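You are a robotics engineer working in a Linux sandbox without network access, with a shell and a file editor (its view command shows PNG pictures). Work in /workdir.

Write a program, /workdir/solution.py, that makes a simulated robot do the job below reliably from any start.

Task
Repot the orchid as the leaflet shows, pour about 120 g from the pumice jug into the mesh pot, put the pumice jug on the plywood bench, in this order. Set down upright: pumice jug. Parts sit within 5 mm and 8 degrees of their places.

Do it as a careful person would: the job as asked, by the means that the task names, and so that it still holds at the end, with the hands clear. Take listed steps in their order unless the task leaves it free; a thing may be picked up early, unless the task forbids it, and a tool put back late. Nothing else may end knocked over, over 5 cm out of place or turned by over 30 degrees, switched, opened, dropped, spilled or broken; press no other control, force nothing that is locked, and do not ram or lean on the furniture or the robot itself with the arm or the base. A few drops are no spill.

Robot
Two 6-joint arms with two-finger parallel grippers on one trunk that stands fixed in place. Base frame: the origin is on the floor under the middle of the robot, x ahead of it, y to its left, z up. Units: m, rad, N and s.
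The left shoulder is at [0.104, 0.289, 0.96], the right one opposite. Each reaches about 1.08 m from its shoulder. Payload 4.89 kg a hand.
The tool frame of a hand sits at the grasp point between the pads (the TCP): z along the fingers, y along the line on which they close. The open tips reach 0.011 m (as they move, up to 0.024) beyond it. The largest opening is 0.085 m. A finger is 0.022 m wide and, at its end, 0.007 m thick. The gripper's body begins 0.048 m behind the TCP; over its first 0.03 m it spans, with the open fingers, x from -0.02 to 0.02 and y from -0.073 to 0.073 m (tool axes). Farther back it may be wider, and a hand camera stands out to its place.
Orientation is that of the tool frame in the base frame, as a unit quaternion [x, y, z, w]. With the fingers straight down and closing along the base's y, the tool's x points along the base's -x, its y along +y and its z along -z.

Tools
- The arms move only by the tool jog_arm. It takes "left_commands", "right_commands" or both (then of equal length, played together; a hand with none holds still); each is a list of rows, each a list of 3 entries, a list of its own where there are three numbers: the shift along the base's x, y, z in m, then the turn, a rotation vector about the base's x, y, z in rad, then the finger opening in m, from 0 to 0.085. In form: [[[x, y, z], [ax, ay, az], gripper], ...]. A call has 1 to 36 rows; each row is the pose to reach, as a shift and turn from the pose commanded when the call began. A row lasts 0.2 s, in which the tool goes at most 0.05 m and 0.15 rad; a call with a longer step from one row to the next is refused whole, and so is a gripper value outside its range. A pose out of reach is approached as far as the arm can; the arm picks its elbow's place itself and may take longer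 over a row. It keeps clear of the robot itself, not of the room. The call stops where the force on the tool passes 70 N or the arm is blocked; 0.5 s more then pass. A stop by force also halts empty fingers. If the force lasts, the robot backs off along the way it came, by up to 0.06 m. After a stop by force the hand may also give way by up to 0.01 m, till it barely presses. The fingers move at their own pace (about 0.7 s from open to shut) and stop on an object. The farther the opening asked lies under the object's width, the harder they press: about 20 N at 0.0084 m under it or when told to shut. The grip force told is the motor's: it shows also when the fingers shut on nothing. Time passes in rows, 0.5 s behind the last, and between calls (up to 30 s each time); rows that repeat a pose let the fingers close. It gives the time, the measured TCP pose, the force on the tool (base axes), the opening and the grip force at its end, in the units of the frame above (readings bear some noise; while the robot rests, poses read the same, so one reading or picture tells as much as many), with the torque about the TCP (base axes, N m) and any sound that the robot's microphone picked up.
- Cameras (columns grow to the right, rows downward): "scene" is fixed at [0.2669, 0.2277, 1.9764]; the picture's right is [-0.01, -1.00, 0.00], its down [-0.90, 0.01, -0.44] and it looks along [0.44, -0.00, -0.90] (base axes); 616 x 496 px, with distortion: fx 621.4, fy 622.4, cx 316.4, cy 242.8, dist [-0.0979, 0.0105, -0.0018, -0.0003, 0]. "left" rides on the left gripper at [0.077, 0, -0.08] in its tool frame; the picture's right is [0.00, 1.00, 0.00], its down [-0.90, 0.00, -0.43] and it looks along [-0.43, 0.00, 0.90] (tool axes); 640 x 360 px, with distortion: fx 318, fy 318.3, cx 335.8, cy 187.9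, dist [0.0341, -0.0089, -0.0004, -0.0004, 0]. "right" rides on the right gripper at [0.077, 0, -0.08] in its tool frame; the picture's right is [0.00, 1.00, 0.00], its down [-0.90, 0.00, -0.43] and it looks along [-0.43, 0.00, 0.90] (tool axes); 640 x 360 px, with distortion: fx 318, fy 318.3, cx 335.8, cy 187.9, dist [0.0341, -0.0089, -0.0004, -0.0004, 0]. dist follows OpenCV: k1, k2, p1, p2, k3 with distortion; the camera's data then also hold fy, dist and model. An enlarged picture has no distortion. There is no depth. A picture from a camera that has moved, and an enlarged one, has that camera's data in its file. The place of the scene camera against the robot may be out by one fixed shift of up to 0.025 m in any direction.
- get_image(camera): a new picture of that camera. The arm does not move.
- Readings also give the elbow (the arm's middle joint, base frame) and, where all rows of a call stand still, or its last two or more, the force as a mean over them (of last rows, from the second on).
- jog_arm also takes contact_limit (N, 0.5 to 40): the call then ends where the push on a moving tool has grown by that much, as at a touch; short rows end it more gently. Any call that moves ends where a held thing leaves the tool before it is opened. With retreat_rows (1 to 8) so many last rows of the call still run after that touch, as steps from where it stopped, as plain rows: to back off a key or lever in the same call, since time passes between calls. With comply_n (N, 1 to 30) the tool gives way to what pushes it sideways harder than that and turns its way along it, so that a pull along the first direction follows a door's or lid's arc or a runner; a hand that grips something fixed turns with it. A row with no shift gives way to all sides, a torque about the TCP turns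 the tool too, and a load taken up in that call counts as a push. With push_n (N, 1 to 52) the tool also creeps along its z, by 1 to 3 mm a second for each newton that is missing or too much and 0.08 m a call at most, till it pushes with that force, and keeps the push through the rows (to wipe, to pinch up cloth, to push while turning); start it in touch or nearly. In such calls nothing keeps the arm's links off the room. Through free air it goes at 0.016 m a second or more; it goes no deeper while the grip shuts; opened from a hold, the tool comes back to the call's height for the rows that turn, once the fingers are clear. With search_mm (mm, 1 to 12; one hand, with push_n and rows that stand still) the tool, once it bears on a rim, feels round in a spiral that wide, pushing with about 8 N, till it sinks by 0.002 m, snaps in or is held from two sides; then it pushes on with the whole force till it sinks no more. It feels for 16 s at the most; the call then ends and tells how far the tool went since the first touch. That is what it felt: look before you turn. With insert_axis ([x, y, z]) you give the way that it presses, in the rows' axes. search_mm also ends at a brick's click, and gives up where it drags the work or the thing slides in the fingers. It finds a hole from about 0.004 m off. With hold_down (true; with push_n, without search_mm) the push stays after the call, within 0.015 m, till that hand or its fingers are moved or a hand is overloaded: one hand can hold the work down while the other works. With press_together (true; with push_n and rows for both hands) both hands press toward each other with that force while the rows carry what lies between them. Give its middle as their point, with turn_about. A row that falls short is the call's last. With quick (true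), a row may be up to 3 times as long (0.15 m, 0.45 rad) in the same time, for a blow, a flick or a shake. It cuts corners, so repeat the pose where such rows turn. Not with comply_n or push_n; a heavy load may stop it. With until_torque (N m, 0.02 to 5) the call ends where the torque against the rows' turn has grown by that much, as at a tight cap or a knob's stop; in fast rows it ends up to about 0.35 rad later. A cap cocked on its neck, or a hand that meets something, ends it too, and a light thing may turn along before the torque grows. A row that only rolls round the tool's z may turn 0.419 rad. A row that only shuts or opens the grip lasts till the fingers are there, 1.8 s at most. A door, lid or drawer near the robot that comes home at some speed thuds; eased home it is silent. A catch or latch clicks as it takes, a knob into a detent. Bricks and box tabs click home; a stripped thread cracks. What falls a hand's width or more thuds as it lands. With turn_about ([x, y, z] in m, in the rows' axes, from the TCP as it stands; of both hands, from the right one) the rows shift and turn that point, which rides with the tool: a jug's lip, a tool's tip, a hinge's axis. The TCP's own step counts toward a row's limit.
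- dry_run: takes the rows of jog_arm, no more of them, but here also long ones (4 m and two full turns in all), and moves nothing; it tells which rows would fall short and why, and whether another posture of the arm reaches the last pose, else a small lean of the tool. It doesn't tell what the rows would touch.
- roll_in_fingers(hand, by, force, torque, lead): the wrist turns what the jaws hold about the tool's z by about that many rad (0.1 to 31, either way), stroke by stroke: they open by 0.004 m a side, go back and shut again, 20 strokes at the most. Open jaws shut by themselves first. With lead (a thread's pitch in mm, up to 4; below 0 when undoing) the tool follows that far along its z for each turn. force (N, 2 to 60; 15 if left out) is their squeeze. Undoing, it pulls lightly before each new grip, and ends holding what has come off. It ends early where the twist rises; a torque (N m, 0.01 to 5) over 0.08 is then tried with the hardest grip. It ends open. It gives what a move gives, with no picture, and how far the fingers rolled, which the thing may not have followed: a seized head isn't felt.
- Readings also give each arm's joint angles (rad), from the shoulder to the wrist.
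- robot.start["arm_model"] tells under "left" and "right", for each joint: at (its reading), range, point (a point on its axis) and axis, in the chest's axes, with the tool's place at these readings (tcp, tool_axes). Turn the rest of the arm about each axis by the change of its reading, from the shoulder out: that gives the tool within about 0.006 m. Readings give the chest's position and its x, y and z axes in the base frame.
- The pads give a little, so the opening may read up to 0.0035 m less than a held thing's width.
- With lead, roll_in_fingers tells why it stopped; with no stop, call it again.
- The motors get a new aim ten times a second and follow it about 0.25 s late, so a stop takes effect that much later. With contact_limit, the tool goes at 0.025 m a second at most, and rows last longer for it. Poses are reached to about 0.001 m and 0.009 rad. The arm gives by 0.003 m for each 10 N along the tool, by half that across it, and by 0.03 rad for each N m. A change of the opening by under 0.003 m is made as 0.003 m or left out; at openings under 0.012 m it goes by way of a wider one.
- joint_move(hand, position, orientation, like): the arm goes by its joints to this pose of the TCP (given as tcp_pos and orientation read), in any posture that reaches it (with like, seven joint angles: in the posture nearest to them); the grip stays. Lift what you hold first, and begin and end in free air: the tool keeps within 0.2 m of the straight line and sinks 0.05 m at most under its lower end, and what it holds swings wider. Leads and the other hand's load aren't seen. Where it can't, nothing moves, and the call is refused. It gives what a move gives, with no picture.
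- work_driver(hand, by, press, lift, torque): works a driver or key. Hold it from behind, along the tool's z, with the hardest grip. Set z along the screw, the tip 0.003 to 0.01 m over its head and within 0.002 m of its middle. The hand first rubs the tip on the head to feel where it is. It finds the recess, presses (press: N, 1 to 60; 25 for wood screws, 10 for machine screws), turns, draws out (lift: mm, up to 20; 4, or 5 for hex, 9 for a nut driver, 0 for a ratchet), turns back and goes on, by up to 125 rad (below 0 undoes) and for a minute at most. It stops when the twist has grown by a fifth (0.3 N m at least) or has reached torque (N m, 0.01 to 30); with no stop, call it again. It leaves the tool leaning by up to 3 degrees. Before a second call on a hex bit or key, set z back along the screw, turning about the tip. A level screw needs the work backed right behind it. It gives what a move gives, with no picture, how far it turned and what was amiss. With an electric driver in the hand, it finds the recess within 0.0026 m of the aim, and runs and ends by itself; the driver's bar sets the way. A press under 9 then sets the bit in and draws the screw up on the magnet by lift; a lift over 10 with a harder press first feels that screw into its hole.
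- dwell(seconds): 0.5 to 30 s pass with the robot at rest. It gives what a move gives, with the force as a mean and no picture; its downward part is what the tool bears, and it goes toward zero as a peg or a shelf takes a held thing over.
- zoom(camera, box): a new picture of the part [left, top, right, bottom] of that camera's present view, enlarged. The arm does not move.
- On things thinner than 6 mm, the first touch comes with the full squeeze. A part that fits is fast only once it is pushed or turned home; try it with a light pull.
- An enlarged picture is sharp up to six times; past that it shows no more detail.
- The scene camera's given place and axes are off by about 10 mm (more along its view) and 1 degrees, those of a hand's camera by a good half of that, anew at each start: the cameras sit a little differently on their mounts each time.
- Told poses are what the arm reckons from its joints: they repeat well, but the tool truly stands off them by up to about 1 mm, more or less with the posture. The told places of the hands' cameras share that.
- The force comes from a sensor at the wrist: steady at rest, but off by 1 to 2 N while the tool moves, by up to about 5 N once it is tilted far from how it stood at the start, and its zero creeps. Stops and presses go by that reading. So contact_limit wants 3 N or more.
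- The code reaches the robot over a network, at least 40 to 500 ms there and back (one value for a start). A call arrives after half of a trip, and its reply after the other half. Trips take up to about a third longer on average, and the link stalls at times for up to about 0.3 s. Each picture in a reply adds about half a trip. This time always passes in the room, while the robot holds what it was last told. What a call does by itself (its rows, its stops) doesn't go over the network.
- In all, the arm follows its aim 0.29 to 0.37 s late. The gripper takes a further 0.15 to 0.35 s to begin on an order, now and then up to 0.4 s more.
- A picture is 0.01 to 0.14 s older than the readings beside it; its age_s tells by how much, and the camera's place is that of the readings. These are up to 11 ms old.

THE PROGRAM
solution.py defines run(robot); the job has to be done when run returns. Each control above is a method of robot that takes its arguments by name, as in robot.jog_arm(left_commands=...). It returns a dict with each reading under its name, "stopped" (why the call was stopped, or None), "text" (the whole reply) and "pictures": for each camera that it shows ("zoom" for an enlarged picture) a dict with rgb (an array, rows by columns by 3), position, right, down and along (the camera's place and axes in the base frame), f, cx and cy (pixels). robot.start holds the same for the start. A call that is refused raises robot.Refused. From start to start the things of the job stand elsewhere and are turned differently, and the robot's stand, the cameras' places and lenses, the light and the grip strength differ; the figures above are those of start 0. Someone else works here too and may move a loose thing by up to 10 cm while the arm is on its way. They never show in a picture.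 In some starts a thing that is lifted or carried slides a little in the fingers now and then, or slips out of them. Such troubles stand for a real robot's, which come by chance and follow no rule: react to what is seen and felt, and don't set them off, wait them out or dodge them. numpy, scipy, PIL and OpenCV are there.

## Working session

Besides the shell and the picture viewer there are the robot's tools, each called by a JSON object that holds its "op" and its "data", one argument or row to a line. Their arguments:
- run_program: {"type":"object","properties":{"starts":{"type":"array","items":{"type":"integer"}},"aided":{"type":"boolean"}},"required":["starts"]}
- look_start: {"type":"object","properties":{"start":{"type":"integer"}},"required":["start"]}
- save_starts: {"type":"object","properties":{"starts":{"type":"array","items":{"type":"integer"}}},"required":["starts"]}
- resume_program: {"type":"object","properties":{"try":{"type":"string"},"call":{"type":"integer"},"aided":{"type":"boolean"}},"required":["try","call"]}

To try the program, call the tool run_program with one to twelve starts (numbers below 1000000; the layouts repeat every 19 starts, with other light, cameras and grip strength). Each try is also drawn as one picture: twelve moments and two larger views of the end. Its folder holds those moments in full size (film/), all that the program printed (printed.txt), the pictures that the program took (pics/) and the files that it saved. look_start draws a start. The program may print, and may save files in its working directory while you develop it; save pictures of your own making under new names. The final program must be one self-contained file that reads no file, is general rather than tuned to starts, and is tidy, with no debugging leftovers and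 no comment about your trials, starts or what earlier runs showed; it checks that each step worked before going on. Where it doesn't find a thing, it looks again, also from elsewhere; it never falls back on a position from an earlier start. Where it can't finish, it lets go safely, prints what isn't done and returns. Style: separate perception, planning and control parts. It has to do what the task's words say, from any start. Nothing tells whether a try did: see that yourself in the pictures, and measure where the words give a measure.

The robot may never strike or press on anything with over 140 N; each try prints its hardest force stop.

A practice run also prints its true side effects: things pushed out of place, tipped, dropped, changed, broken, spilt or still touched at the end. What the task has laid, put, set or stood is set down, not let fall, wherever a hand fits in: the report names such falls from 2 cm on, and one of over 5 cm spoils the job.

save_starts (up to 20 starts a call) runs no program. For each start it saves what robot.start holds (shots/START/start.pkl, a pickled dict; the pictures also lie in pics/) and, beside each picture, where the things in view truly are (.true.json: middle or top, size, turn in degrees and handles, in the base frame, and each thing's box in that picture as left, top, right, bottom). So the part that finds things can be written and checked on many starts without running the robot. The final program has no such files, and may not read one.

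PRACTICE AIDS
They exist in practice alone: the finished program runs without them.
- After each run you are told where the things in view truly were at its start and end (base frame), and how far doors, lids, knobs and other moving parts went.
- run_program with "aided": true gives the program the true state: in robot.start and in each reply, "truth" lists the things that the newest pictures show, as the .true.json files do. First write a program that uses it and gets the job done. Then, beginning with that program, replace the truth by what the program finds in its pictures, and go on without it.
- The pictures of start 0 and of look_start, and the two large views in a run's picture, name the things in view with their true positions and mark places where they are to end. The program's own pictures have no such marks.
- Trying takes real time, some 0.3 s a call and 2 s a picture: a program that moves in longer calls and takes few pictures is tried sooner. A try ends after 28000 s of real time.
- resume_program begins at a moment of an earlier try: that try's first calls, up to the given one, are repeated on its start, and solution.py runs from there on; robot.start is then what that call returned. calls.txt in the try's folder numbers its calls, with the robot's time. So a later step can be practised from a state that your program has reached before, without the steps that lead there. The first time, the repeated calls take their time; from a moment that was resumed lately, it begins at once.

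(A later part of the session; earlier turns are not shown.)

{"op": "run_program", "data": {
  "starts": [114,117],
  "aided": true
}}

```text
start 114: the program ran to its end; ended at 79 s after 42 calls; force stops 0; side effects: none; picture: runs/029_start114/film.png
truly, at the start (base frame, m): pot riser middle [0.803, 0.106, 0.75], turned -85.0 degrees; mesh pot middle [1.034, -0.022, 0.793], turned -64.0 degrees; air cone middle [0.72, 0.225, 0.764], turned -78.0 degrees; potbound orchid middle [0.818, 0.441, 0.869], turned -89.0 degrees; green cane middle [0.738, 0.449, 0.846], turned -90.0 degrees; water level gauge middle [0.735, 0.401, 0.791], turned -90.0 degrees; yellow name tag middle [0.736, 0.351, 0.791], turned -90.0 degrees; pumice jug middle [0.76, -0.043, 0.803], turned 111.0 degrees; plywood bench top [0.96, -0.079, 0.74], turned -90.0 degrees
truly, at the end (base frame, m): pot riser middle [0.704, 0.12, 0.75], turned -89.0 degrees; mesh pot middle [1.034, -0.022, 0.793], turned -64.0 degrees; air cone middle [0.72, 0.225, 0.764], turned -78.0 degrees; potbound orchid middle [0.818, 0.441, 0.869], turned -89.0 degrees; green cane middle [0.738, 0.449, 0.846], turned -90.0 degrees; water level gauge middle [0.735, 0.401, 0.791], turned -90.0 degrees; yellow name tag middle [0.736, 0.351, 0.791], turned -90.0 degrees; pumice jug middle [0.76, -0.043, 0.803], turned 111.0 degrees; plywood bench top [0.96, -0.079, 0.74], turned -90.0 degrees; glazed cover pot middle [0.88, 0.261, 0.798], turned -90.0 degrees; red riser middle [0.75, -0.154, 0.784], turned -90.0 degrees; yellow mist nozzle middle [0.88, -0.144, 0.755], turned -90.0 degrees; red mist nozzle middle [0.94, -0.144, 0.755], turned -90.0 degrees; green riser middle [0.75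, -0.206, 0.807], turned -90.0 degrees; outgrown clear pot middle [0.818, 0.437, 0.776], turned -89.0 degrees; green mist nozzle middle [0.88, -0.199, 0.755], turned -90.0 degrees
Not done: gripped riser 0.0

start 117: the program ran to its end; ended at 594 s after 301 calls; force stops 0; side effects: none; picture: runs/029_start117/film.png
truly, at the start (base frame, m): pot riser middle [0.538, 0.013, 0.75], turned 180.0 degrees; mesh pot middle [0.756, -0.029, 0.793], turned 69.0 degrees; air cone middle [0.592, 0.475, 0.764], turned -160.0 degrees; potbound orchid middle [0.728, 0.379, 0.869], turned -61.0 degrees; green cane middle [0.588, 0.349, 0.846], turned -90.0 degrees; water level gauge middle [0.585, 0.301, 0.791], turned -90.0 degrees; yellow name tag middle [0.586, 0.251, 0.791], turned -90.0 degrees; pumice jug middle [0.578, -0.152, 0.803], turned 20.0 degrees; plywood bench top [0.81, -0.179, 0.74], turned -90.0 degrees; red riser middle [0.6, -0.254, 0.784], turned -90.0 degrees; green riser middle [0.6, -0.306, 0.807], turned -90.0 degrees; blue riser middle [0.6, -0.358, 0.799], turned -90.0 degrees; yellow mist nozzle middle [0.73, -0.244, 0.755], turned -90.0 degrees; yellow riser middle [0.6, -0.41, 0.792], turned -90.0 degrees
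truly, at the end (base frame, m): mesh pot middle [0.73, 0.161, 0.821], turned -88.0 degrees; potbound orchid middle [0.73, 0.165, 0.902], turned -88.0 degrees; water level gauge middle [0.71, 0.12, 0.877], turned -88.0 degrees; pumice jug middle [0.54, -0.115, 0.803], turned 130.0 degrees; plywood bench top [0.81, -0.179, 0.74], turned -90.0 degrees; red riser middle [0.6, -0.254, 0.784], turned -90.0 degrees; green riser middle [0.6, -0.306, 0.807], turned -90.0 degrees; glazed cover pot middle [0.73, 0.161, 0.798], turned -90.0 degrees; yellow mist nozzle middle [0.73, -0.244, 0.755], turned -90.0 degrees; blue riser middle [0.6, -0.358, 0.799], turned -90.0 degrees; green mist nozzle middle [0.73, -0.299, 0.755], turned -90.0 degrees; red mist nozzle middle [0.79, -0.244, 0.755], turned -90.0 degrees; yellow riser middle [0.6, -0.41, 0.792], turned -90.0 degrees; blue mist nozzle middle [0.79, -0.299, 0.755], turned -90.0 degrees; pressure gauge middle [0.6, -0.462, 0.771], turned -90.0 degrees
```

```bash
cd /workdir; ls; ls src dev; wc -l src/* dev/*; cat build.sh; cat runs/029_start114/log.txt | head -80; ls runs/029_start114 | head -100
```

```text
build.sh
dev
mont.py
pics
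runs
shots
solution.py
src
start0
dev:
aided.py
ba0.py
ba1.py
e1.py
e10.py
e11.py
e12.py
e13.py
e14.py
e15.py
e16.py
e2.py
e3.py
e4.py
e5.py
e6.py
e7.py
e8.py
e9.py
gauge0.py
lay.py
lib0.py
lib1.py
meas.py
orch1.py
resume.py
t_dbg.py
t_kin.py
t_plan.py
t_pour.py
vis0.py
world0.py
x1.py
x2.py

src:
a_geometry.py
b_kit.py
c_perception.py
d_planning.py
e_control.py
f_job.py
  115 src/a_geometry.py
  135 src/b_kit.py
   28 src/c_perception.py
  294 src/d_planning.py
   60 src/e_control.py
  155 src/f_job.py
   44 dev/aided.py
   29 dev/ba0.py
   25 dev/ba1.py
   24 dev/e1.py
   16 dev/e10.py
   22 dev/e11.py
   15 dev/e12.py
    9 dev/e13.py
   19 dev/e14.py
   25 dev/e15.py
   19 dev/e16.py
   22 dev/e2.py
   29 dev/e3.py
   10 dev/e4.py
   24 dev/e5.py
   12 dev/e6.py
   17 dev/e7.py
   25 dev/e8.py
   27 dev/e9.py
   43 dev/gauge0.py
   16 dev/lay.py
   83 dev/lib0.py
   45 dev/lib1.py
   19 dev/meas.py
   26 dev/orch1.py
   17 dev/resume.py
   11 dev/t_dbg.py
   13 dev/t_kin.py
   12 dev/t_plan.py
   10 dev/t_pour.py
   63 dev/vis0.py
   18 dev/world0.py
   14 dev/x1.py
    6 dev/x2.py
 1596 total
#!/bin/bash
cd /workdir; cat src/[a-f]_*.py > solution.py
for f in "$@"; do grep -v "^from lay\|^sys.path" dev/$f.py >> solution.py; done
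python3 -c "import ast;ast.parse(open('/workdir/solution.py').read())"
   (differs riser [-99.  14.   0.] yaw -4 tilt 0 t 79 at lost riser )
calls.txt
d001_survey_all.pkl
d002_calib_all.pkl
d003_look_riser.pkl
d004_near_riser.pkl
d005_lost_riser.pkl
film
film.png
log.txt
pics
printed.txt
solution.py
```

```bash
cd /workdir; cat src/a_geometry.py src/b_kit.py src/c_perception.py
```

```text
"""Repot an orchid and top it up with pumice.

The left arm does the work; the right one lends its camera. Poses are 4x4 matrices in the base
frame, lengths are metres and angles degrees. A thing's frame lies in the middle of its foot.
The file has five parts: geometry and the kit, perception, planning, control, and the job.
"""
from collections import Counter
from dataclasses import dataclass, replace
from functools import lru_cache
from itertools import islice, product

import cv2
import numpy as np
from scipy.optimize import least_squares
from scipy.spatial import cKDTree
from scipy.spatial.transform import Rotation

# ======================================================================================
# Geometry
# ======================================================================================

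X, Y, Z = np.eye(3)
DOWN = np.diag([-1.0, 1.0, -1.0, 1.0])
norm = np.linalg.norm
inv = np.linalg.inv


class Failed(Exception):
    """A step did not work out; the message says what was seen or felt."""


def toward(yaw):
    return np.array([np.cos(np.radians(yaw)), np.sin(np.radians(yaw)), 0.0])


def bearing(vector):
    return np.degrees(np.arctan2(vector[1], vector[0]))


def wrap(angle, period=360):
    return (angle + period / 2) % period - period / 2


def rigid(position=(0, 0, 0), rotvec=(0, 0, 0)):
    pose = np.eye(4)
    pose[:3, :3] = cv2.Rodrigues(np.array(rotvec, float))[0]
    pose[:3, 3] = position
    return pose


def turn(axis, angle):
    return rigid(rotvec=np.radians(angle) * np.asarray(axis))


def at(position, yaw=0.0):
    return rigid(position, np.radians(yaw) * Z)


def spot(pose):
    return pose[..., :3, 3]


def yaw_of(pose):
    return bearing(pose[:3, 0])


def tilt_of(pose):
    return np.degrees(np.arccos(np.clip(pose[2, 2], -1, 1)))


def rotvec(start, end):
    return Rotation.from_matrix(end[:3, :3] @ start[:3, :3].T).as_rotvec()


def apply(pose, points):
    return points @ np.swapaxes(pose[..., :3, :3], -1, -2) + (
        pose[..., None, :3, 3] if pose.ndim > 2 else pose[:3, 3])


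def resample(poses, step, angle):
    """The path through the poses, without its first one, in pieces of at most step and angle."""
    out = []
    for start, end in zip(poses, poses[1:]):
        move, swing = spot(end) - spot(start), rotvec(start, end)
        count = max(1, int(np.ceil(max(norm(move) / step, np.degrees(norm(swing)) / angle))))
        for part in np.arange(1, count + 1) / count:
            pose = rigid(rotvec=swing * part) @ start
            pose[:3, 3] = spot(start) + move * part
            out.append(pose)
    return out


def line(start, end, step):
    start, end = np.array(start, float), np.array(end, float)
    return np.linspace(start, end, int(np.ceil(norm(end - start) / step)) + 1)


def circle(radius, height, count, middle=(0, 0)):
    angle = np.linspace(0, 2 * np.pi, count, endpoint=False)
    return np.c_[middle[0] + radius * np.cos(angle), middle[1] + radius * np.sin(angle),
                 np.full(count, height)]


def lathe(*profile, middle=(0, 0), step=0.003):
    """Points on the surface swept by a profile of (radius, height) corners."""
    return np.vstack([circle(r, z, 1 + int(2 * np.pi * r / step), middle)
                      for a, b in zip(profile, profile[1:]) for r, z in line(a, b, step)])


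def block(low, high, step=0.003):
    """Points on the faces of a box."""
    axes = [line([a], [b], step)[:, 0] for a, b in zip(low, high)]
    grid = np.stack(np.meshgrid(*axes), -1).reshape(-1, 3)
    return grid[(np.isclose(grid, low) | np.isclose(grid, high)).any(1)]


# ======================================================================================
# The kit: shapes of its parts, where they belong and how they can be held
# ======================================================================================

COVER_RIM, COVER_HEIGHT = 0.0745, 0.115
MESH_RIM, MESH_HEIGHT = 0.066, 0.105
JUG_RIM, JUG_HEIGHT = 0.042, 0.125
CANE_TUBE = at(0.047 * X)
GAUGE_TUBE = at(0.045 * toward(-118))
TAG_SLOT = at(0.048 * toward(118), 118)
LEAF_FAN = ((0.075, -0.029, 0.029), (0.125, -0.030, 0.030), (0.160, -0.045, 0.042),
            (0.185, -0.074, 0.073), (0.235, -0.082, 0.078), (0.252, -0.086, -0.020))


@dataclass(frozen=True)
class Grasp:
    tool: np.ndarray      # the tool in the thing's frame
    back: np.ndarray      # from there to where the open hand is clear of the thing
    cost: float = 0.0


@dataclass(frozen=True, eq=False)
class Part:
    name: str
    surface: np.ndarray
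    grasps: tuple = ()
    period: int = 360           # it is the same after a turn by this much
    opening: float = 0.0        # fingers on the way in
    squeeze: float = 0.0        # opening asked for when gripping
    release: float = 0.0        # fingers on the way out
    held: tuple = (0.0, 0.0)    # range of the opening read with the thing in the hand
    lift: float = 0.03          # way up that frees it where it first stands
    entry: float = 0.03         # way down into its place
    leans: tuple = ((0, 0),)    # how far it may lean at the foot and the top of those ways


def pinch(tips, yaw, lean, reach=0.024):
    """Tool with its finger tips at a point, closing across yaw and leaning toward it."""
    return at(tips, yaw) @ turn(Y, lean) @ DOWN @ at(-reach * Z)


def corner_pinch(corner, yaw, lean):
    """As pinch, placed by the pads' leading corner, which is the higher one."""
    return pinch(corner, yaw, lean) @ at(-np.sign(lean) * 0.011 * X)


def rim_pinches(radius, height, slope, depth, azimuths):
    grasps = []
    for azimuth, side, lean in product(azimuths, (90, -90), (0, 15, -15, 30, -30, 45, -45, 55, -55)):
        wall = turn(Z, azimuth) @ at([radius, 0, height]) @ turn(Y, slope)
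        tips = (0.008 * abs(np.sin(np.radians(lean))) - depth) * Z
        grasps.append(Grasp(wall @ pinch(tips, side, lean), wall[:3, 2] * 0.045, abs(lean) / 45))
    return tuple(grasps)


def orchid_surface():
    height, left, right = np.array(LEAF_FAN).T
    rows = [block((np.interp(z, height, left), -0.014, z), (np.interp(z, height, right), 0.02, z),
                  0.004) for z in np.arange(0.075, 0.253, 0.004)]
    return np.vstack(rows + [lathe((0.024, 0.006), (0.024, 0.075))])


def handle_surface():
    bends = ((0.042, 0, 0.103), (0.066, 0, 0.102), (0.0745, 0, 0.093), (0.0745, 0, 0.04),
             (0.04, 0, 0.025))
    core = np.vstack([line(a, b, 0.003) for a, b in zip(bends, bends[1:])])
    return np.vstack([core + 0.0055 * side for side in (X, -X, Y, -Y, Z, -Z)])


def along_tool(tool, way, cost=0.0):
    return Grasp(tool, -way * tool[:3, 2], cost)


COVER = Part("cover pot", np.vstack([lathe((0.05, 0.008), (0.07, 0.115), (COVER_RIM, 0.115)),
                                     lathe((COVER_RIM, 0.115), (0.055, 0), step=0.005)]))
OLD_POT = Part("old pot", lathe((0.03, 0), (0.038, 0.07), (0.044, 0.072)))
HOLDER = Part("holder", block((-0.02, -0.075, 0), (0.02, 0.075, 0.035)))
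RISER = Part(
    "riser", lathe((0.043, 0), (0.043, 0.02), (0.047, 0.02), (0.047, 0)),
    tuple(Grasp(pinch([0.025, 0, 0.01], 180, lean), 0.05 * Z, abs(lean - 15) / 20)
          for lean in (15, 10, 20)),
    period=60, opening=0.016, release=0.013, held=(0.0015, 0.0045), entry=0.12)
MESH = Part(
    "mesh pot",
    np.vstack([lathe((0.045, 0), (0.06, 0.105), (MESH_RIM, 0.105), (0.063, 0.098), (0.047, 0))]
              + [lathe((r, 0.105), (r, 0.055), middle=spot(tube))
                 for tube, r in ((CANE_TUBE, 0.0073), (GAUGE_TUBE, 0.01), (TAG_SLOT, 0.01))]),
    rim_pinches(0.0597, MESH_HEIGHT, 9, 0.013, (45, 60, 75, 160, 180, 200, 285, 300, 315)),
    opening=0.024, release=0.016, held=(0.002, 0.007), entry=0.105)
CONE = Part(
    "air cone", lathe((0.024, 0), (0.024, 0.004), (0.0115, 0.004), (0.0115, 0.035), (0.004, 0.048)),
    tuple(along_tool(pinch(0.027 * Z, 0, lean, 0.023), 0.06, abs(lean) / 30)
          for lean in (0, 20, -20, 40, -40)),
    period=15, opening=0.04, squeeze=0.012, release=0.027, held=(0.018, 0.026), entry=0.115)
ORCHID = Part(
    "orchid", orchid_surface(),
    tuple(Grasp(at([0.015, 0, 0.2], yaw) @ DOWN, 0.08 * Z) for yaw in (0, 180)),
    opening=0.08, release=0.045, held=(0.022, 0.032), lift=0.085, entry=0.11,
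    leans=((0, 0), (0, 5), (0, 9), (2, 11), (4, 13), (6, 15)))
CANE = Part(
    "cane", lathe((0.0035, 0), (0.0035, 0.2), (0, 0.2)),
    tuple(Grasp(pinch([-0.006 * np.sin(np.radians(lean)), 0, 0.175], 0, lean), 0.045 * Z,
                abs(lean) / 30) for lean in (0, 10, 20, 30, -10, -20, -30)),
    period=15, opening=0.03, release=0.016, held=(0.004, 0.009), lift=0.045, entry=0.06)
GAUGE = Part(
    "gauge", lathe((0.006, 0), (0.006, 0.091), (0, 0.091)),
    tuple(along_tool(corner_pinch([-0.006 * np.sign(lean), 0, 0.076], 0, lean), 0.045,
                     abs(abs(lean) - 25) / 30) for lean in (25, 35, -25, -35)),
    period=15, opening=0.03, squeeze=0.004, release=0.02, held=(0.009, 0.014), lift=0.045, entry=0.06)
TAG = Part(
    "name tag", block((-0.001, -0.009, 0), (0.001, 0.009, 0.09), 0.002),
    tuple(along_tool(corner_pinch(0.077 * Z - 0.002 * Y, side * 90, side * lean), 0.04,
                     abs(lean - 35) / 30) for side in (1, -1) for lean in (25, 35, 45, 55)),
    opening=0.018, release=0.01, held=(0.0008, 0.0035), lift=0.045, entry=0.05)
JUG = Part(
    "pumice jug",
    np.vstack([lathe((0.039, 0), (JUG_RIM, 0.125), (0.039, 0.125), (0.037, 0.09), (0, 0.09)),
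               handle_surface()]),
    rim_pinches(0.0405, JUG_HEIGHT, 1, 0.021, range(45, 316, 45)),
    opening=0.025, release=0.02, held=(0.002, 0.009), lift=0.02, entry=0.02)
JUG_BY_HANDLE = Part(
    "pumice jug", JUG.surface,
    tuple(along_tool(at([0.073, 0, 0.072], 180) @ turn(Y, dip - 90) @ DOWN, 0.045)
          for dip in (20, 15, 10, 5, 0)),
    opening=0.04, release=0.04, held=(0.008, 0.013), lift=0.03)

# The leaflet's steps: each part, what it goes into, and its place in the frame of that.
SEATS = {RISER: (COVER, at(0.008 * Z, 90)),
         MESH: (COVER, at(0.028 * Z)),
         CONE: (MESH, at(0.004 * Z, -62)),
         ORCHID: (MESH, at(0.004 * Z, -90)),
         CANE: (MESH, CANE_TUBE @ at(0.064 * Z)),
         GAUGE: (MESH, GAUGE_TUBE @ at(0.064 * Z)),
         TAG: (MESH, TAG_SLOT @ at(0.074 * Z))}


# ======================================================================================
# Perception
# ======================================================================================

class View:
    """A picture with its camera; mount corrects the camera's told pose (shift, rotation vector)."""

    def __init__(self, picture, mount):
        self.rgb = picture["rgb"]
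        self.told = rigid(picture["position"], Rotation.from_matrix(
            np.column_stack([picture[axis] for axis in ("right", "down", "along")])).as_rotvec())
        self.focal = np.array([picture["f"], picture.get("fy", picture["f"])])
        self.centre = np.array([picture["cx"], picture["cy"]])
        self.lens = picture.get("dist", np.zeros(5))
        self.remount(mount)

    def remount(self, mount):
        self.pose = self.told @ rigid(mount[:3], mount[3:])

    def project(self, points):
        local = (points - spot(self.pose)) @ self.pose[:3, :3]
        x, y = np.moveaxis(np.clip(local[..., :2] / np.maximum(local[..., 2:], 1e-3), -1.5, 1.5), -1, 0)
        k1, k2, p1, p2, _ = self.lens
        r2 = x * x + y * y
        gain = 1 + r2 * (k1 + r2 * k2) + 2 * (p1 * y + p2 * x)
        return np.stack([x * gain + p2 * r2, y * gain + p1 * r2], -1) * self.focal + self.centre
```

```bash
cd /workdir; cat src/d_planning.py
```

```text
# ======================================================================================
# Planning
# ======================================================================================

FAR = 0.03
TRUNK = 0.2
ARM_RADIUS = 0.044
OVERHANG = 0.06
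STEEPEST, ROLL = 106, 25


@lru_cache(maxsize=None)
def hand_spheres(opening):
    """Rows of (x, y, z, radius) in the tool frame that cover the gripper and its camera."""
    half = opening / 2
    tip = np.sqrt(0.057 ** 2 - (half - 0.005) ** 2) - 0.0328
    swing = 0.8 * (1 - opening / 0.085) - 0.12
    knuckle = (0.0306 + 0.0317 * np.cos(swing), -0.0835 + 0.0317 * np.sin(swing))
    joint = (half + 0.0255, tip - 0.051)
    bars = (((half + 0.0035, tip - 0.0035), (half + 0.0035, tip - 0.0035), 0.0075, 0.0035),
            ((half + 0.0035, tip - 0.0035), (half + 0.0035, tip - 0.0035), 0.0, 0.0035),
            ((half + 0.0055, tip - 0.012), (half + 0.0065, tip - 0.036), 0.005, 0.0055),
            ((half + 0.015, tip - 0.046), joint, 0.007, 0.007),
            (joint, knuckle, 0.007, 0.007),
            ((half + 0.0075, tip - 0.0445), (0.0132, -0.0775), 0.013, 0.0065))
    rows = {(x, side * y, z, radius) for start, end, offset, radius in bars
            for y, z in line(start, end, 0.013) for x in (offset, -offset) for side in (1, -1)}
    body = [(0, y, -0.068, 0.02) for y in (-0.015, 0.015)]
    body += [(0, 0, -z, 0.041) for z in np.arange(0.1, 0.22, 0.025)]
    body += [(0.083, 0, -0.092, 0.021), (0.052, 0, -0.1, 0.016), (-0.044, 0, -0.095, 0.021)]
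    return np.array(sorted(rows) + body)


class Kinematics:
    """Closed-form postures of one arm, elbow up; the right arm mirrors the left."""

    def __init__(self, start, side):
        model = start["arm_model"][side]
        point, axis = np.array(model["point"]), np.array(model["axis"])
        self.base = np.array(start["chest position"]) + point[0]
        self.mirror = np.array([1, 1 if side == "left" else -1, 1])
        self.limits = np.delete(np.array(model["range"]), 2, axis=0)
        across = axis[1]
        self.upper, self.lower = (norm(np.cross(point[b] - point[a], across))
                                  for a, b in ((1, 3), (3, 4)))
        self.offset = abs((point[5] - point[0]) @ across)
        self.wrist = abs((point[6] - point[4]) @ axis[5])
        self.hand = abs((np.array(model["tcp"]) - point[5]) @ axis[6])

    def solve(self, poses):
        """Joint angles, spare reach (negative: none) and spheres on the arm, for each pose."""
        tool_x, tool_z = poses[..., :3, 0] * self.mirror, poses[..., :3, 2] * self.mirror
        centre = (spot(poses) - self.base) * self.mirror - self.hand * tool_z
        aside = np.clip(self.offset / norm(centre[..., :2], axis=-1), 0, 1)
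        swing = np.arctan2(centre[..., 1], centre[..., 0]) + np.arcsin(aside)
        out = np.stack([np.cos(swing), np.sin(swing), 0 * swing], -1)
        across = np.cross(Z, out)
        dot = lambda a, b: np.sum(a * b, -1)
        pitch = np.arctan2(dot(tool_z, out), -tool_z[..., 2])
        link = out * np.cos(pitch)[..., None] + Z * np.sin(pitch)[..., None]
        wrist = centre - self.wrist * link + self.offset * across
        span = norm(wrist, axis=-1)
        bend = np.arccos(np.clip((span ** 2 - self.upper ** 2 - self.lower ** 2)
                                 / (2 * self.upper * self.lower), -1, 1))
        raised = np.arctan2(dot(wrist, out), wrist[..., 2]) - np.arctan2(
            self.lower * np.sin(bend), self.upper + self.lower * np.cos(bend))
        side = np.arcsin(np.clip(dot(tool_z, across), -1, 1))
        roll = np.arctan2(dot(np.cross(link, tool_x), tool_z), -dot(link, tool_x))
        joints = np.stack([-swing, raised, bend, raised + bend + pitch, np.pi / 2 + side, roll], -1)
        slack = np.minimum(joints - self.limits[:, 0], self.limits[:, 1] - joints).min(-1)
        spare = np.min([self.upper + self.lower - 0.004 - span, (slack - 0.05) / 5,
                        (1.15 - abs(side)) / 5], axis=0)
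        elbow = self.upper * (out * np.sin(raised)[..., None] + Z * np.cos(raised)[..., None])
        balls = [centre - 0.02 * tool_z] + [centre - way * link for way in (-0.012, 0.05, 0.112)]
        balls += [wrist + way * across for way in (-0.12, -0.075, -0.03, 0.02)]
        balls += [wrist + share * (elbow - wrist) for share in np.linspace(0.1, 1, 9)]
        return joints, spare, np.stack(balls, -2) * self.mirror + self.base


class Space:
    """What stands in the way: surface points, the bench top and the robot's own body."""

    def __init__(self, arm, bench, clouds):
        self.arm, self.bench = arm, bench
        self.tree = cKDTree(np.vstack(clouds))

    def gaps(self, points, radii, bench=True):
        gap = self.tree.query(points, distance_upper_bound=FAR + np.max(radii))[0] - radii
        if bench:
            below = np.maximum(points[..., 2] - self.bench[2], 0)
            before = np.maximum(self.bench[0] - points[..., 0], 0)
            beside = self.bench[1] + OVERHANG - points[..., 1]
            gap = np.minimum(gap, np.minimum(np.hypot(below, before), beside) - radii)
        return np.minimum(gap.min(-1), FAR)

    def clearance(self, poses, opening, load=None):
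        """Least distance of the hand, the arm and a load from everything else, for each pose."""
        hand = hand_spheres(opening)
        points, arm = apply(poses, hand[:, :3]), self.arm.solve(poses)[2]
        gap = np.minimum(self.gaps(points, hand[:, 3]), self.gaps(arm, ARM_RADIUS))
        bulk = points[..., -10:, None, :] - arm[..., None, 7:13, :]
        gap = np.minimum(gap, norm(bulk, axis=-1).min((-1, -2)) - 0.095)
        gap = np.minimum(gap, norm(arm[..., :8, :2], axis=-1).min(-1) - TRUNK - ARM_RADIUS)
        if load is not None:
            gap = np.minimum(gap, self.gaps(apply(poses, load), 0.004))
        return gap

    def strain(self, paths):
        """Cost of reaching along each path: infinite where the arm cannot follow it."""
        joints, spare, _ = self.arm.solve(paths)
        jump = abs(np.diff(joints, axis=-2)).max((-1, -2), initial=0)
        least = spare.min(-1)
        return np.where((least < 0) | (jump > 1), np.inf, np.maximum(0, 1 - least / 0.03) ** 2)

    def price(self, paths, opening, least=0.001):
        """Cost of short ways close to things: their strain, and more the tighter they are."""
        cost = self.strain(paths)
        able = np.isfinite(cost)
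        if able.any():
            gap = self.clearance(paths[able], opening).min(-1)
            cost[able] += np.where(gap < least, np.inf, 4 * np.maximum(0, 1 - gap / 0.015) ** 2)
        return cost

    def attitude(self, pose):
        """A tool orientation as its swing from straight down and its yaw, unwound as the wrist is."""
        axis = np.cross(-Z, pose[:3, 2])
        swing = axis / max(norm(axis), 1e-9) * np.arccos(np.clip(-pose[2, 2], -1, 1))
        facing = bearing(spot(pose) - self.arm.base)
        middle = facing + np.degrees(self.arm.solve(pose)[0][5]) * self.arm.mirror[1]
        return np.r_[swing, middle + wrap(yaw_of(rigid(rotvec=-swing) @ pose @ DOWN) - middle)]

    def path(self, stops, attitudes, pivot):
        """Poses that take the pivot, a point in the tool frame, straight from stop to stop."""
        rows = np.c_[stops, attitudes]
        scale = np.array([0.015] * 3 + [0.08] * 3 + [4.5])
        rows = np.vstack([np.linspace(a, b, 1 + max(1, int(norm((b - a) / scale))), endpoint=False)
                          for a, b in zip(rows, rows[1:])] + [rows[-1]])
        poses = np.tile(np.eye(4), (len(rows), 1, 1))
        poses[:, :3, :3] = (Rotation.from_rotvec(rows[:, 3:6]) * Rotation.from_rotvec(
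            np.radians(rows[:, 6:]) * Z)).as_matrix() @ DOWN[:3, :3]
        poses[:, :3, 3] = rows[:, :3] - poses[:, :3, :3] @ pivot
        return poses

    def route(self, start, end, opening, load=None, pivot=np.zeros(3)):
        """The cheapest of a family of paths that go up, across and down; None if all are blocked."""
        a, b = apply(start, pivot), apply(end, pivot)
        first, last = self.attitude(start), self.attitude(end)
        ends = self.clearance(np.array([start, end]), opening, load)
        aside = toward(bearing(b - a) + 90)
        options = [(norm(b - a), 0, np.array([a, a, (a + b) / 2, b, b]))]
        for rise, pull, bow, share in product((0, 0.03, 0.06, 0.1, 0.15, 0.2, 0.27), (0, 0.05, 0.12, 0.22),
                                              (0, 0.06, -0.06, 0.13, -0.13), (0, 0.4)):
            top = max(a[2], b[2]) + rise
            up, over = [np.r_[p[:2], top] - pull * toward(bearing(p - self.arm.base)) for p in (a, b)]
            stops = np.array([a, up, (up + over) / 2 + bow * aside, over, b])
            length = norm(np.diff(stops, axis=0), axis=1).sum()
            options.append((length + 0.1 * share + abs(bow), share, stops))
        best, cheapest = None, np.inf
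        for length, share, stops in sorted(options, key=lambda option: option[0]):
            if length >= cheapest:
                break
            poses = self.path(stops, [first + (last - first) * part
                                      for part in (0, share, 0.5, 1 - share, 1)], pivot)
            if not np.isfinite(self.strain(poses)):
                continue
            away = [norm(spot(poses) + poses[:, :3, :3] @ pivot - stop, axis=1) for stop in (a, b)]
            wish = np.min([np.full(len(poses), FAR)] + [gap + way / 2 for gap, way in zip(ends, away)], 0)
            gap = self.clearance(poses, opening, load)
            cost = length + 40 * np.maximum(0, wish - gap).max()
            if (gap > np.minimum(wish - 0.002, 0.008)).all() and cost < cheapest:
                best, cheapest = poses, cost
        return best


def viewpoints(space, blockers, camera, target, distance, heading, slant, spin=0):
    """Tool poses that aim the hand's camera at target, the nearest to the wish first.

    The camera looks toward heading, slant away from straight down, and is rolled by spin."""
    overhead = turn(Z, -90) @ DOWN
    changes = np.array(list(product((0, 20, -20, 45, -45, 80, -80), (0, 10, -10, 20, 30),
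                                    (0, 40, -40, 90, -90), (0, 0.05))))
    eyes = np.array([at(target, heading + swing) @ turn(Y, -slant - tip)
                     @ at((distance + back) * Z, spin + roll) @ overhead
                     for swing, tip, roll, back in changes])
    tools = eyes @ inv(camera)
    sight = target + (spot(eyes) - target)[:, None] * np.linspace(0.1, 1, 19)[:, None]
    cost = (abs(changes) @ [1 / 40, 1 / 15, 1 / 90, 8] + space.price(tools[:, None], 0.085, 0.02)
            + 6 * (1 - blockers.gaps(sight, 0.0, bench=False) / FAR))
    return [tools[k] for k in np.argsort(cost)[:8] if np.isfinite(cost[k])]


@dataclass
class Transfer:
    """Tool poses for moving a thing: in to the grip, up, down into its place, and away."""
    held: np.ndarray      # the thing in the tool frame
    goal: np.ndarray
    approach: np.ndarray
    lift: np.ndarray
    entry: np.ndarray
    retreat: np.ndarray


def leaning(poses, moves, axis, angles):
    """Paths on which poses move straight by a vector, while they lean about their own origin."""
    shares = np.linspace(0, 1, 7)
    paths = np.array([turn(axis, angle) for angle in np.interp(shares, (0, 1), angles)])
    paths = paths @ poses[..., None, :, :]
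    paths[..., :3, 3] = spot(poses)[..., None, :] + moves[..., None, :] * shares[:, None]
    return paths


def plan_end(space, part, grasps, pose, height, opening):
    """For each turn and grasp of a thing at pose: the cost, the hand's way out, and its way up."""
    turns = np.array([turn(Z, angle) for angle in range(0, 360, part.period)])
    tools = turns[:, None] @ np.array([grasp.tool for grasp in grasps])
    backs = np.array([grasp.back for grasp in grasps]) @ (pose @ turns)[:, :3, :3].transpose(0, 2, 1)
    axis = toward(bearing(space.arm.base - spot(pose)) + 90)
    itself = Space(space.arm, space.bench, [apply(pose, part.surface)])
    best = np.full(tools.shape[:2], np.inf)
    outs, ups = np.zeros((2, *best.shape, 7, 4, 4))
    for lean in part.leans:
        up = leaning(pose, height * Z, axis, lean) @ tools[:, :, None]
        out = leaning(up[:, :, 0], backs, axis, (0, lean[1] - lean[0]))
        cost = space.price(out, opening) + space.price(up, part.held[1]) + sum(lean) / 8
        able = np.isfinite(cost)
        if able.any():
            cost[able] += np.where(itself.clearance(out[able], opening).min(-1) < -0.004, np.inf, 0)
        better = cost < best
        best[better], outs[better], ups[better] = cost[better], out[better], up[better]
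    return best, outs, ups


def plan_transfers(space, part, pose, goals, grasps, lift, entry):
    """Yields ways to move a thing to one of the (pose, cost) goals, the cheapest first."""
    taking, approaches, lifts = plan_end(space, part, grasps, pose, lift, part.opening)
    taking += [grasp.cost for grasp in grasps]
    able = np.flatnonzero(np.isfinite(taking).any(0))
    found = []
    for goal, extra in goals if len(able) else ():
        placing, retreats, entries = plan_end(space, part, [grasps[k] for k in able], goal, entry,
                                              part.release)
        for first, (last, column) in product(range(len(taking)), np.argwhere(np.isfinite(placing))):
            k, spin = able[column], (last - first) * part.period
            swing = abs(wrap(yaw_of(goal) + spin - yaw_of(pose)))
            found.append((taking[first, k] + placing[last, column] + extra + swing / 300, first, k,
                          goal @ turn(Z, spin), entries[last, column], retreats[last, column]))
    offered = Counter()
    for cost, first, k, goal, up, out in sorted(found, key=lambda row: row[0]):
        offered[k] += 1
        if np.isfinite(cost) and offered[k] <= 3:
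            yield Transfer(inv(turn(Z, first * part.period) @ grasps[k].tool), goal,
                           approaches[first, k][::-1], lifts[first, k], up[::-1], out)


def load_points(part, held):
    """A sparse cover of a held thing, in the tool frame."""
    _, first = np.unique(np.round(part.surface / 0.012), axis=0, return_index=True)
    return apply(held, part.surface[first])


def tipped(pot, tilt, roll=0.0):
    """The jug tipped over the gap in front of the orchid, and rolled about its own axis."""
    lip = spot(pot) + [-0.046, 0, MESH_HEIGHT + np.interp(tilt, (45, 60, 80), (0.032, 0.02, 0.01))]
    return at(lip) @ turn(Y, tilt) @ at([-JUG_RIM, 0, -JUG_HEIGHT]) @ turn(Z, 150 + roll)


def pouring_grasps(space, pot):
    """The grasps of the handle with which the arm can go through the whole of a pour."""
    jugs = np.array([tipped(pot, tilt, roll) for tilt, roll in (
        (45, 0), (60, 0), (80, 0), (80, ROLL), (80, -ROLL), (STEEPEST, -ROLL), (STEEPEST, ROLL))])
    costs = space.price(np.array([jugs @ grasp.tool for grasp in JUG_BY_HANDLE.grasps]), 0.012)
    return [Grasp(grasp.tool, grasp.back, cost)
            for grasp, cost in zip(JUG_BY_HANDLE.grasps, costs) if np.isfinite(cost)]


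def free_places(space, part, near):
    """Places on the front of the bench with room all round, each with a cost for the way there."""
    places = np.array([[space.bench[0] + x, near[1] + y, space.bench[2]]
                       for x in (0.09, 0.115, 0.14, 0.18, 0.22) for y in np.arange(-0.12, 0.31, 0.03)])
    room = space.tree.query(places + 0.02 * Z)[0] - np.sort(norm(part.surface[:, :2], axis=1))[
        len(part.surface) * 3 // 4]
    return [(place, 3 * norm(place - near) + 40 * max(0, 0.05 - gap))
            for place, gap in zip(places, room) if gap > 0.03]


def jug_stations(space, jug, grasps):
    """Poses of the jug in which its handle can be taken for pouring, the best first."""
    stations = []
    for (place, cost), aside in product(free_places(space, JUG, spot(jug)), (-40, -20, 0, 20, 40)):
        pose = at(place, bearing(space.arm.base - place) + aside)
        taking = plan_end(space, JUG_BY_HANDLE, grasps, pose, JUG_BY_HANDLE.lift, JUG_BY_HANDLE.opening)[0]
        stations.append((pose, cost + abs(aside) / 80 + np.min(taking + [grasp.cost for grasp in grasps])))
    return sorted((station for station in stations if np.isfinite(station[1])), key=lambda pair: pair[1])
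```

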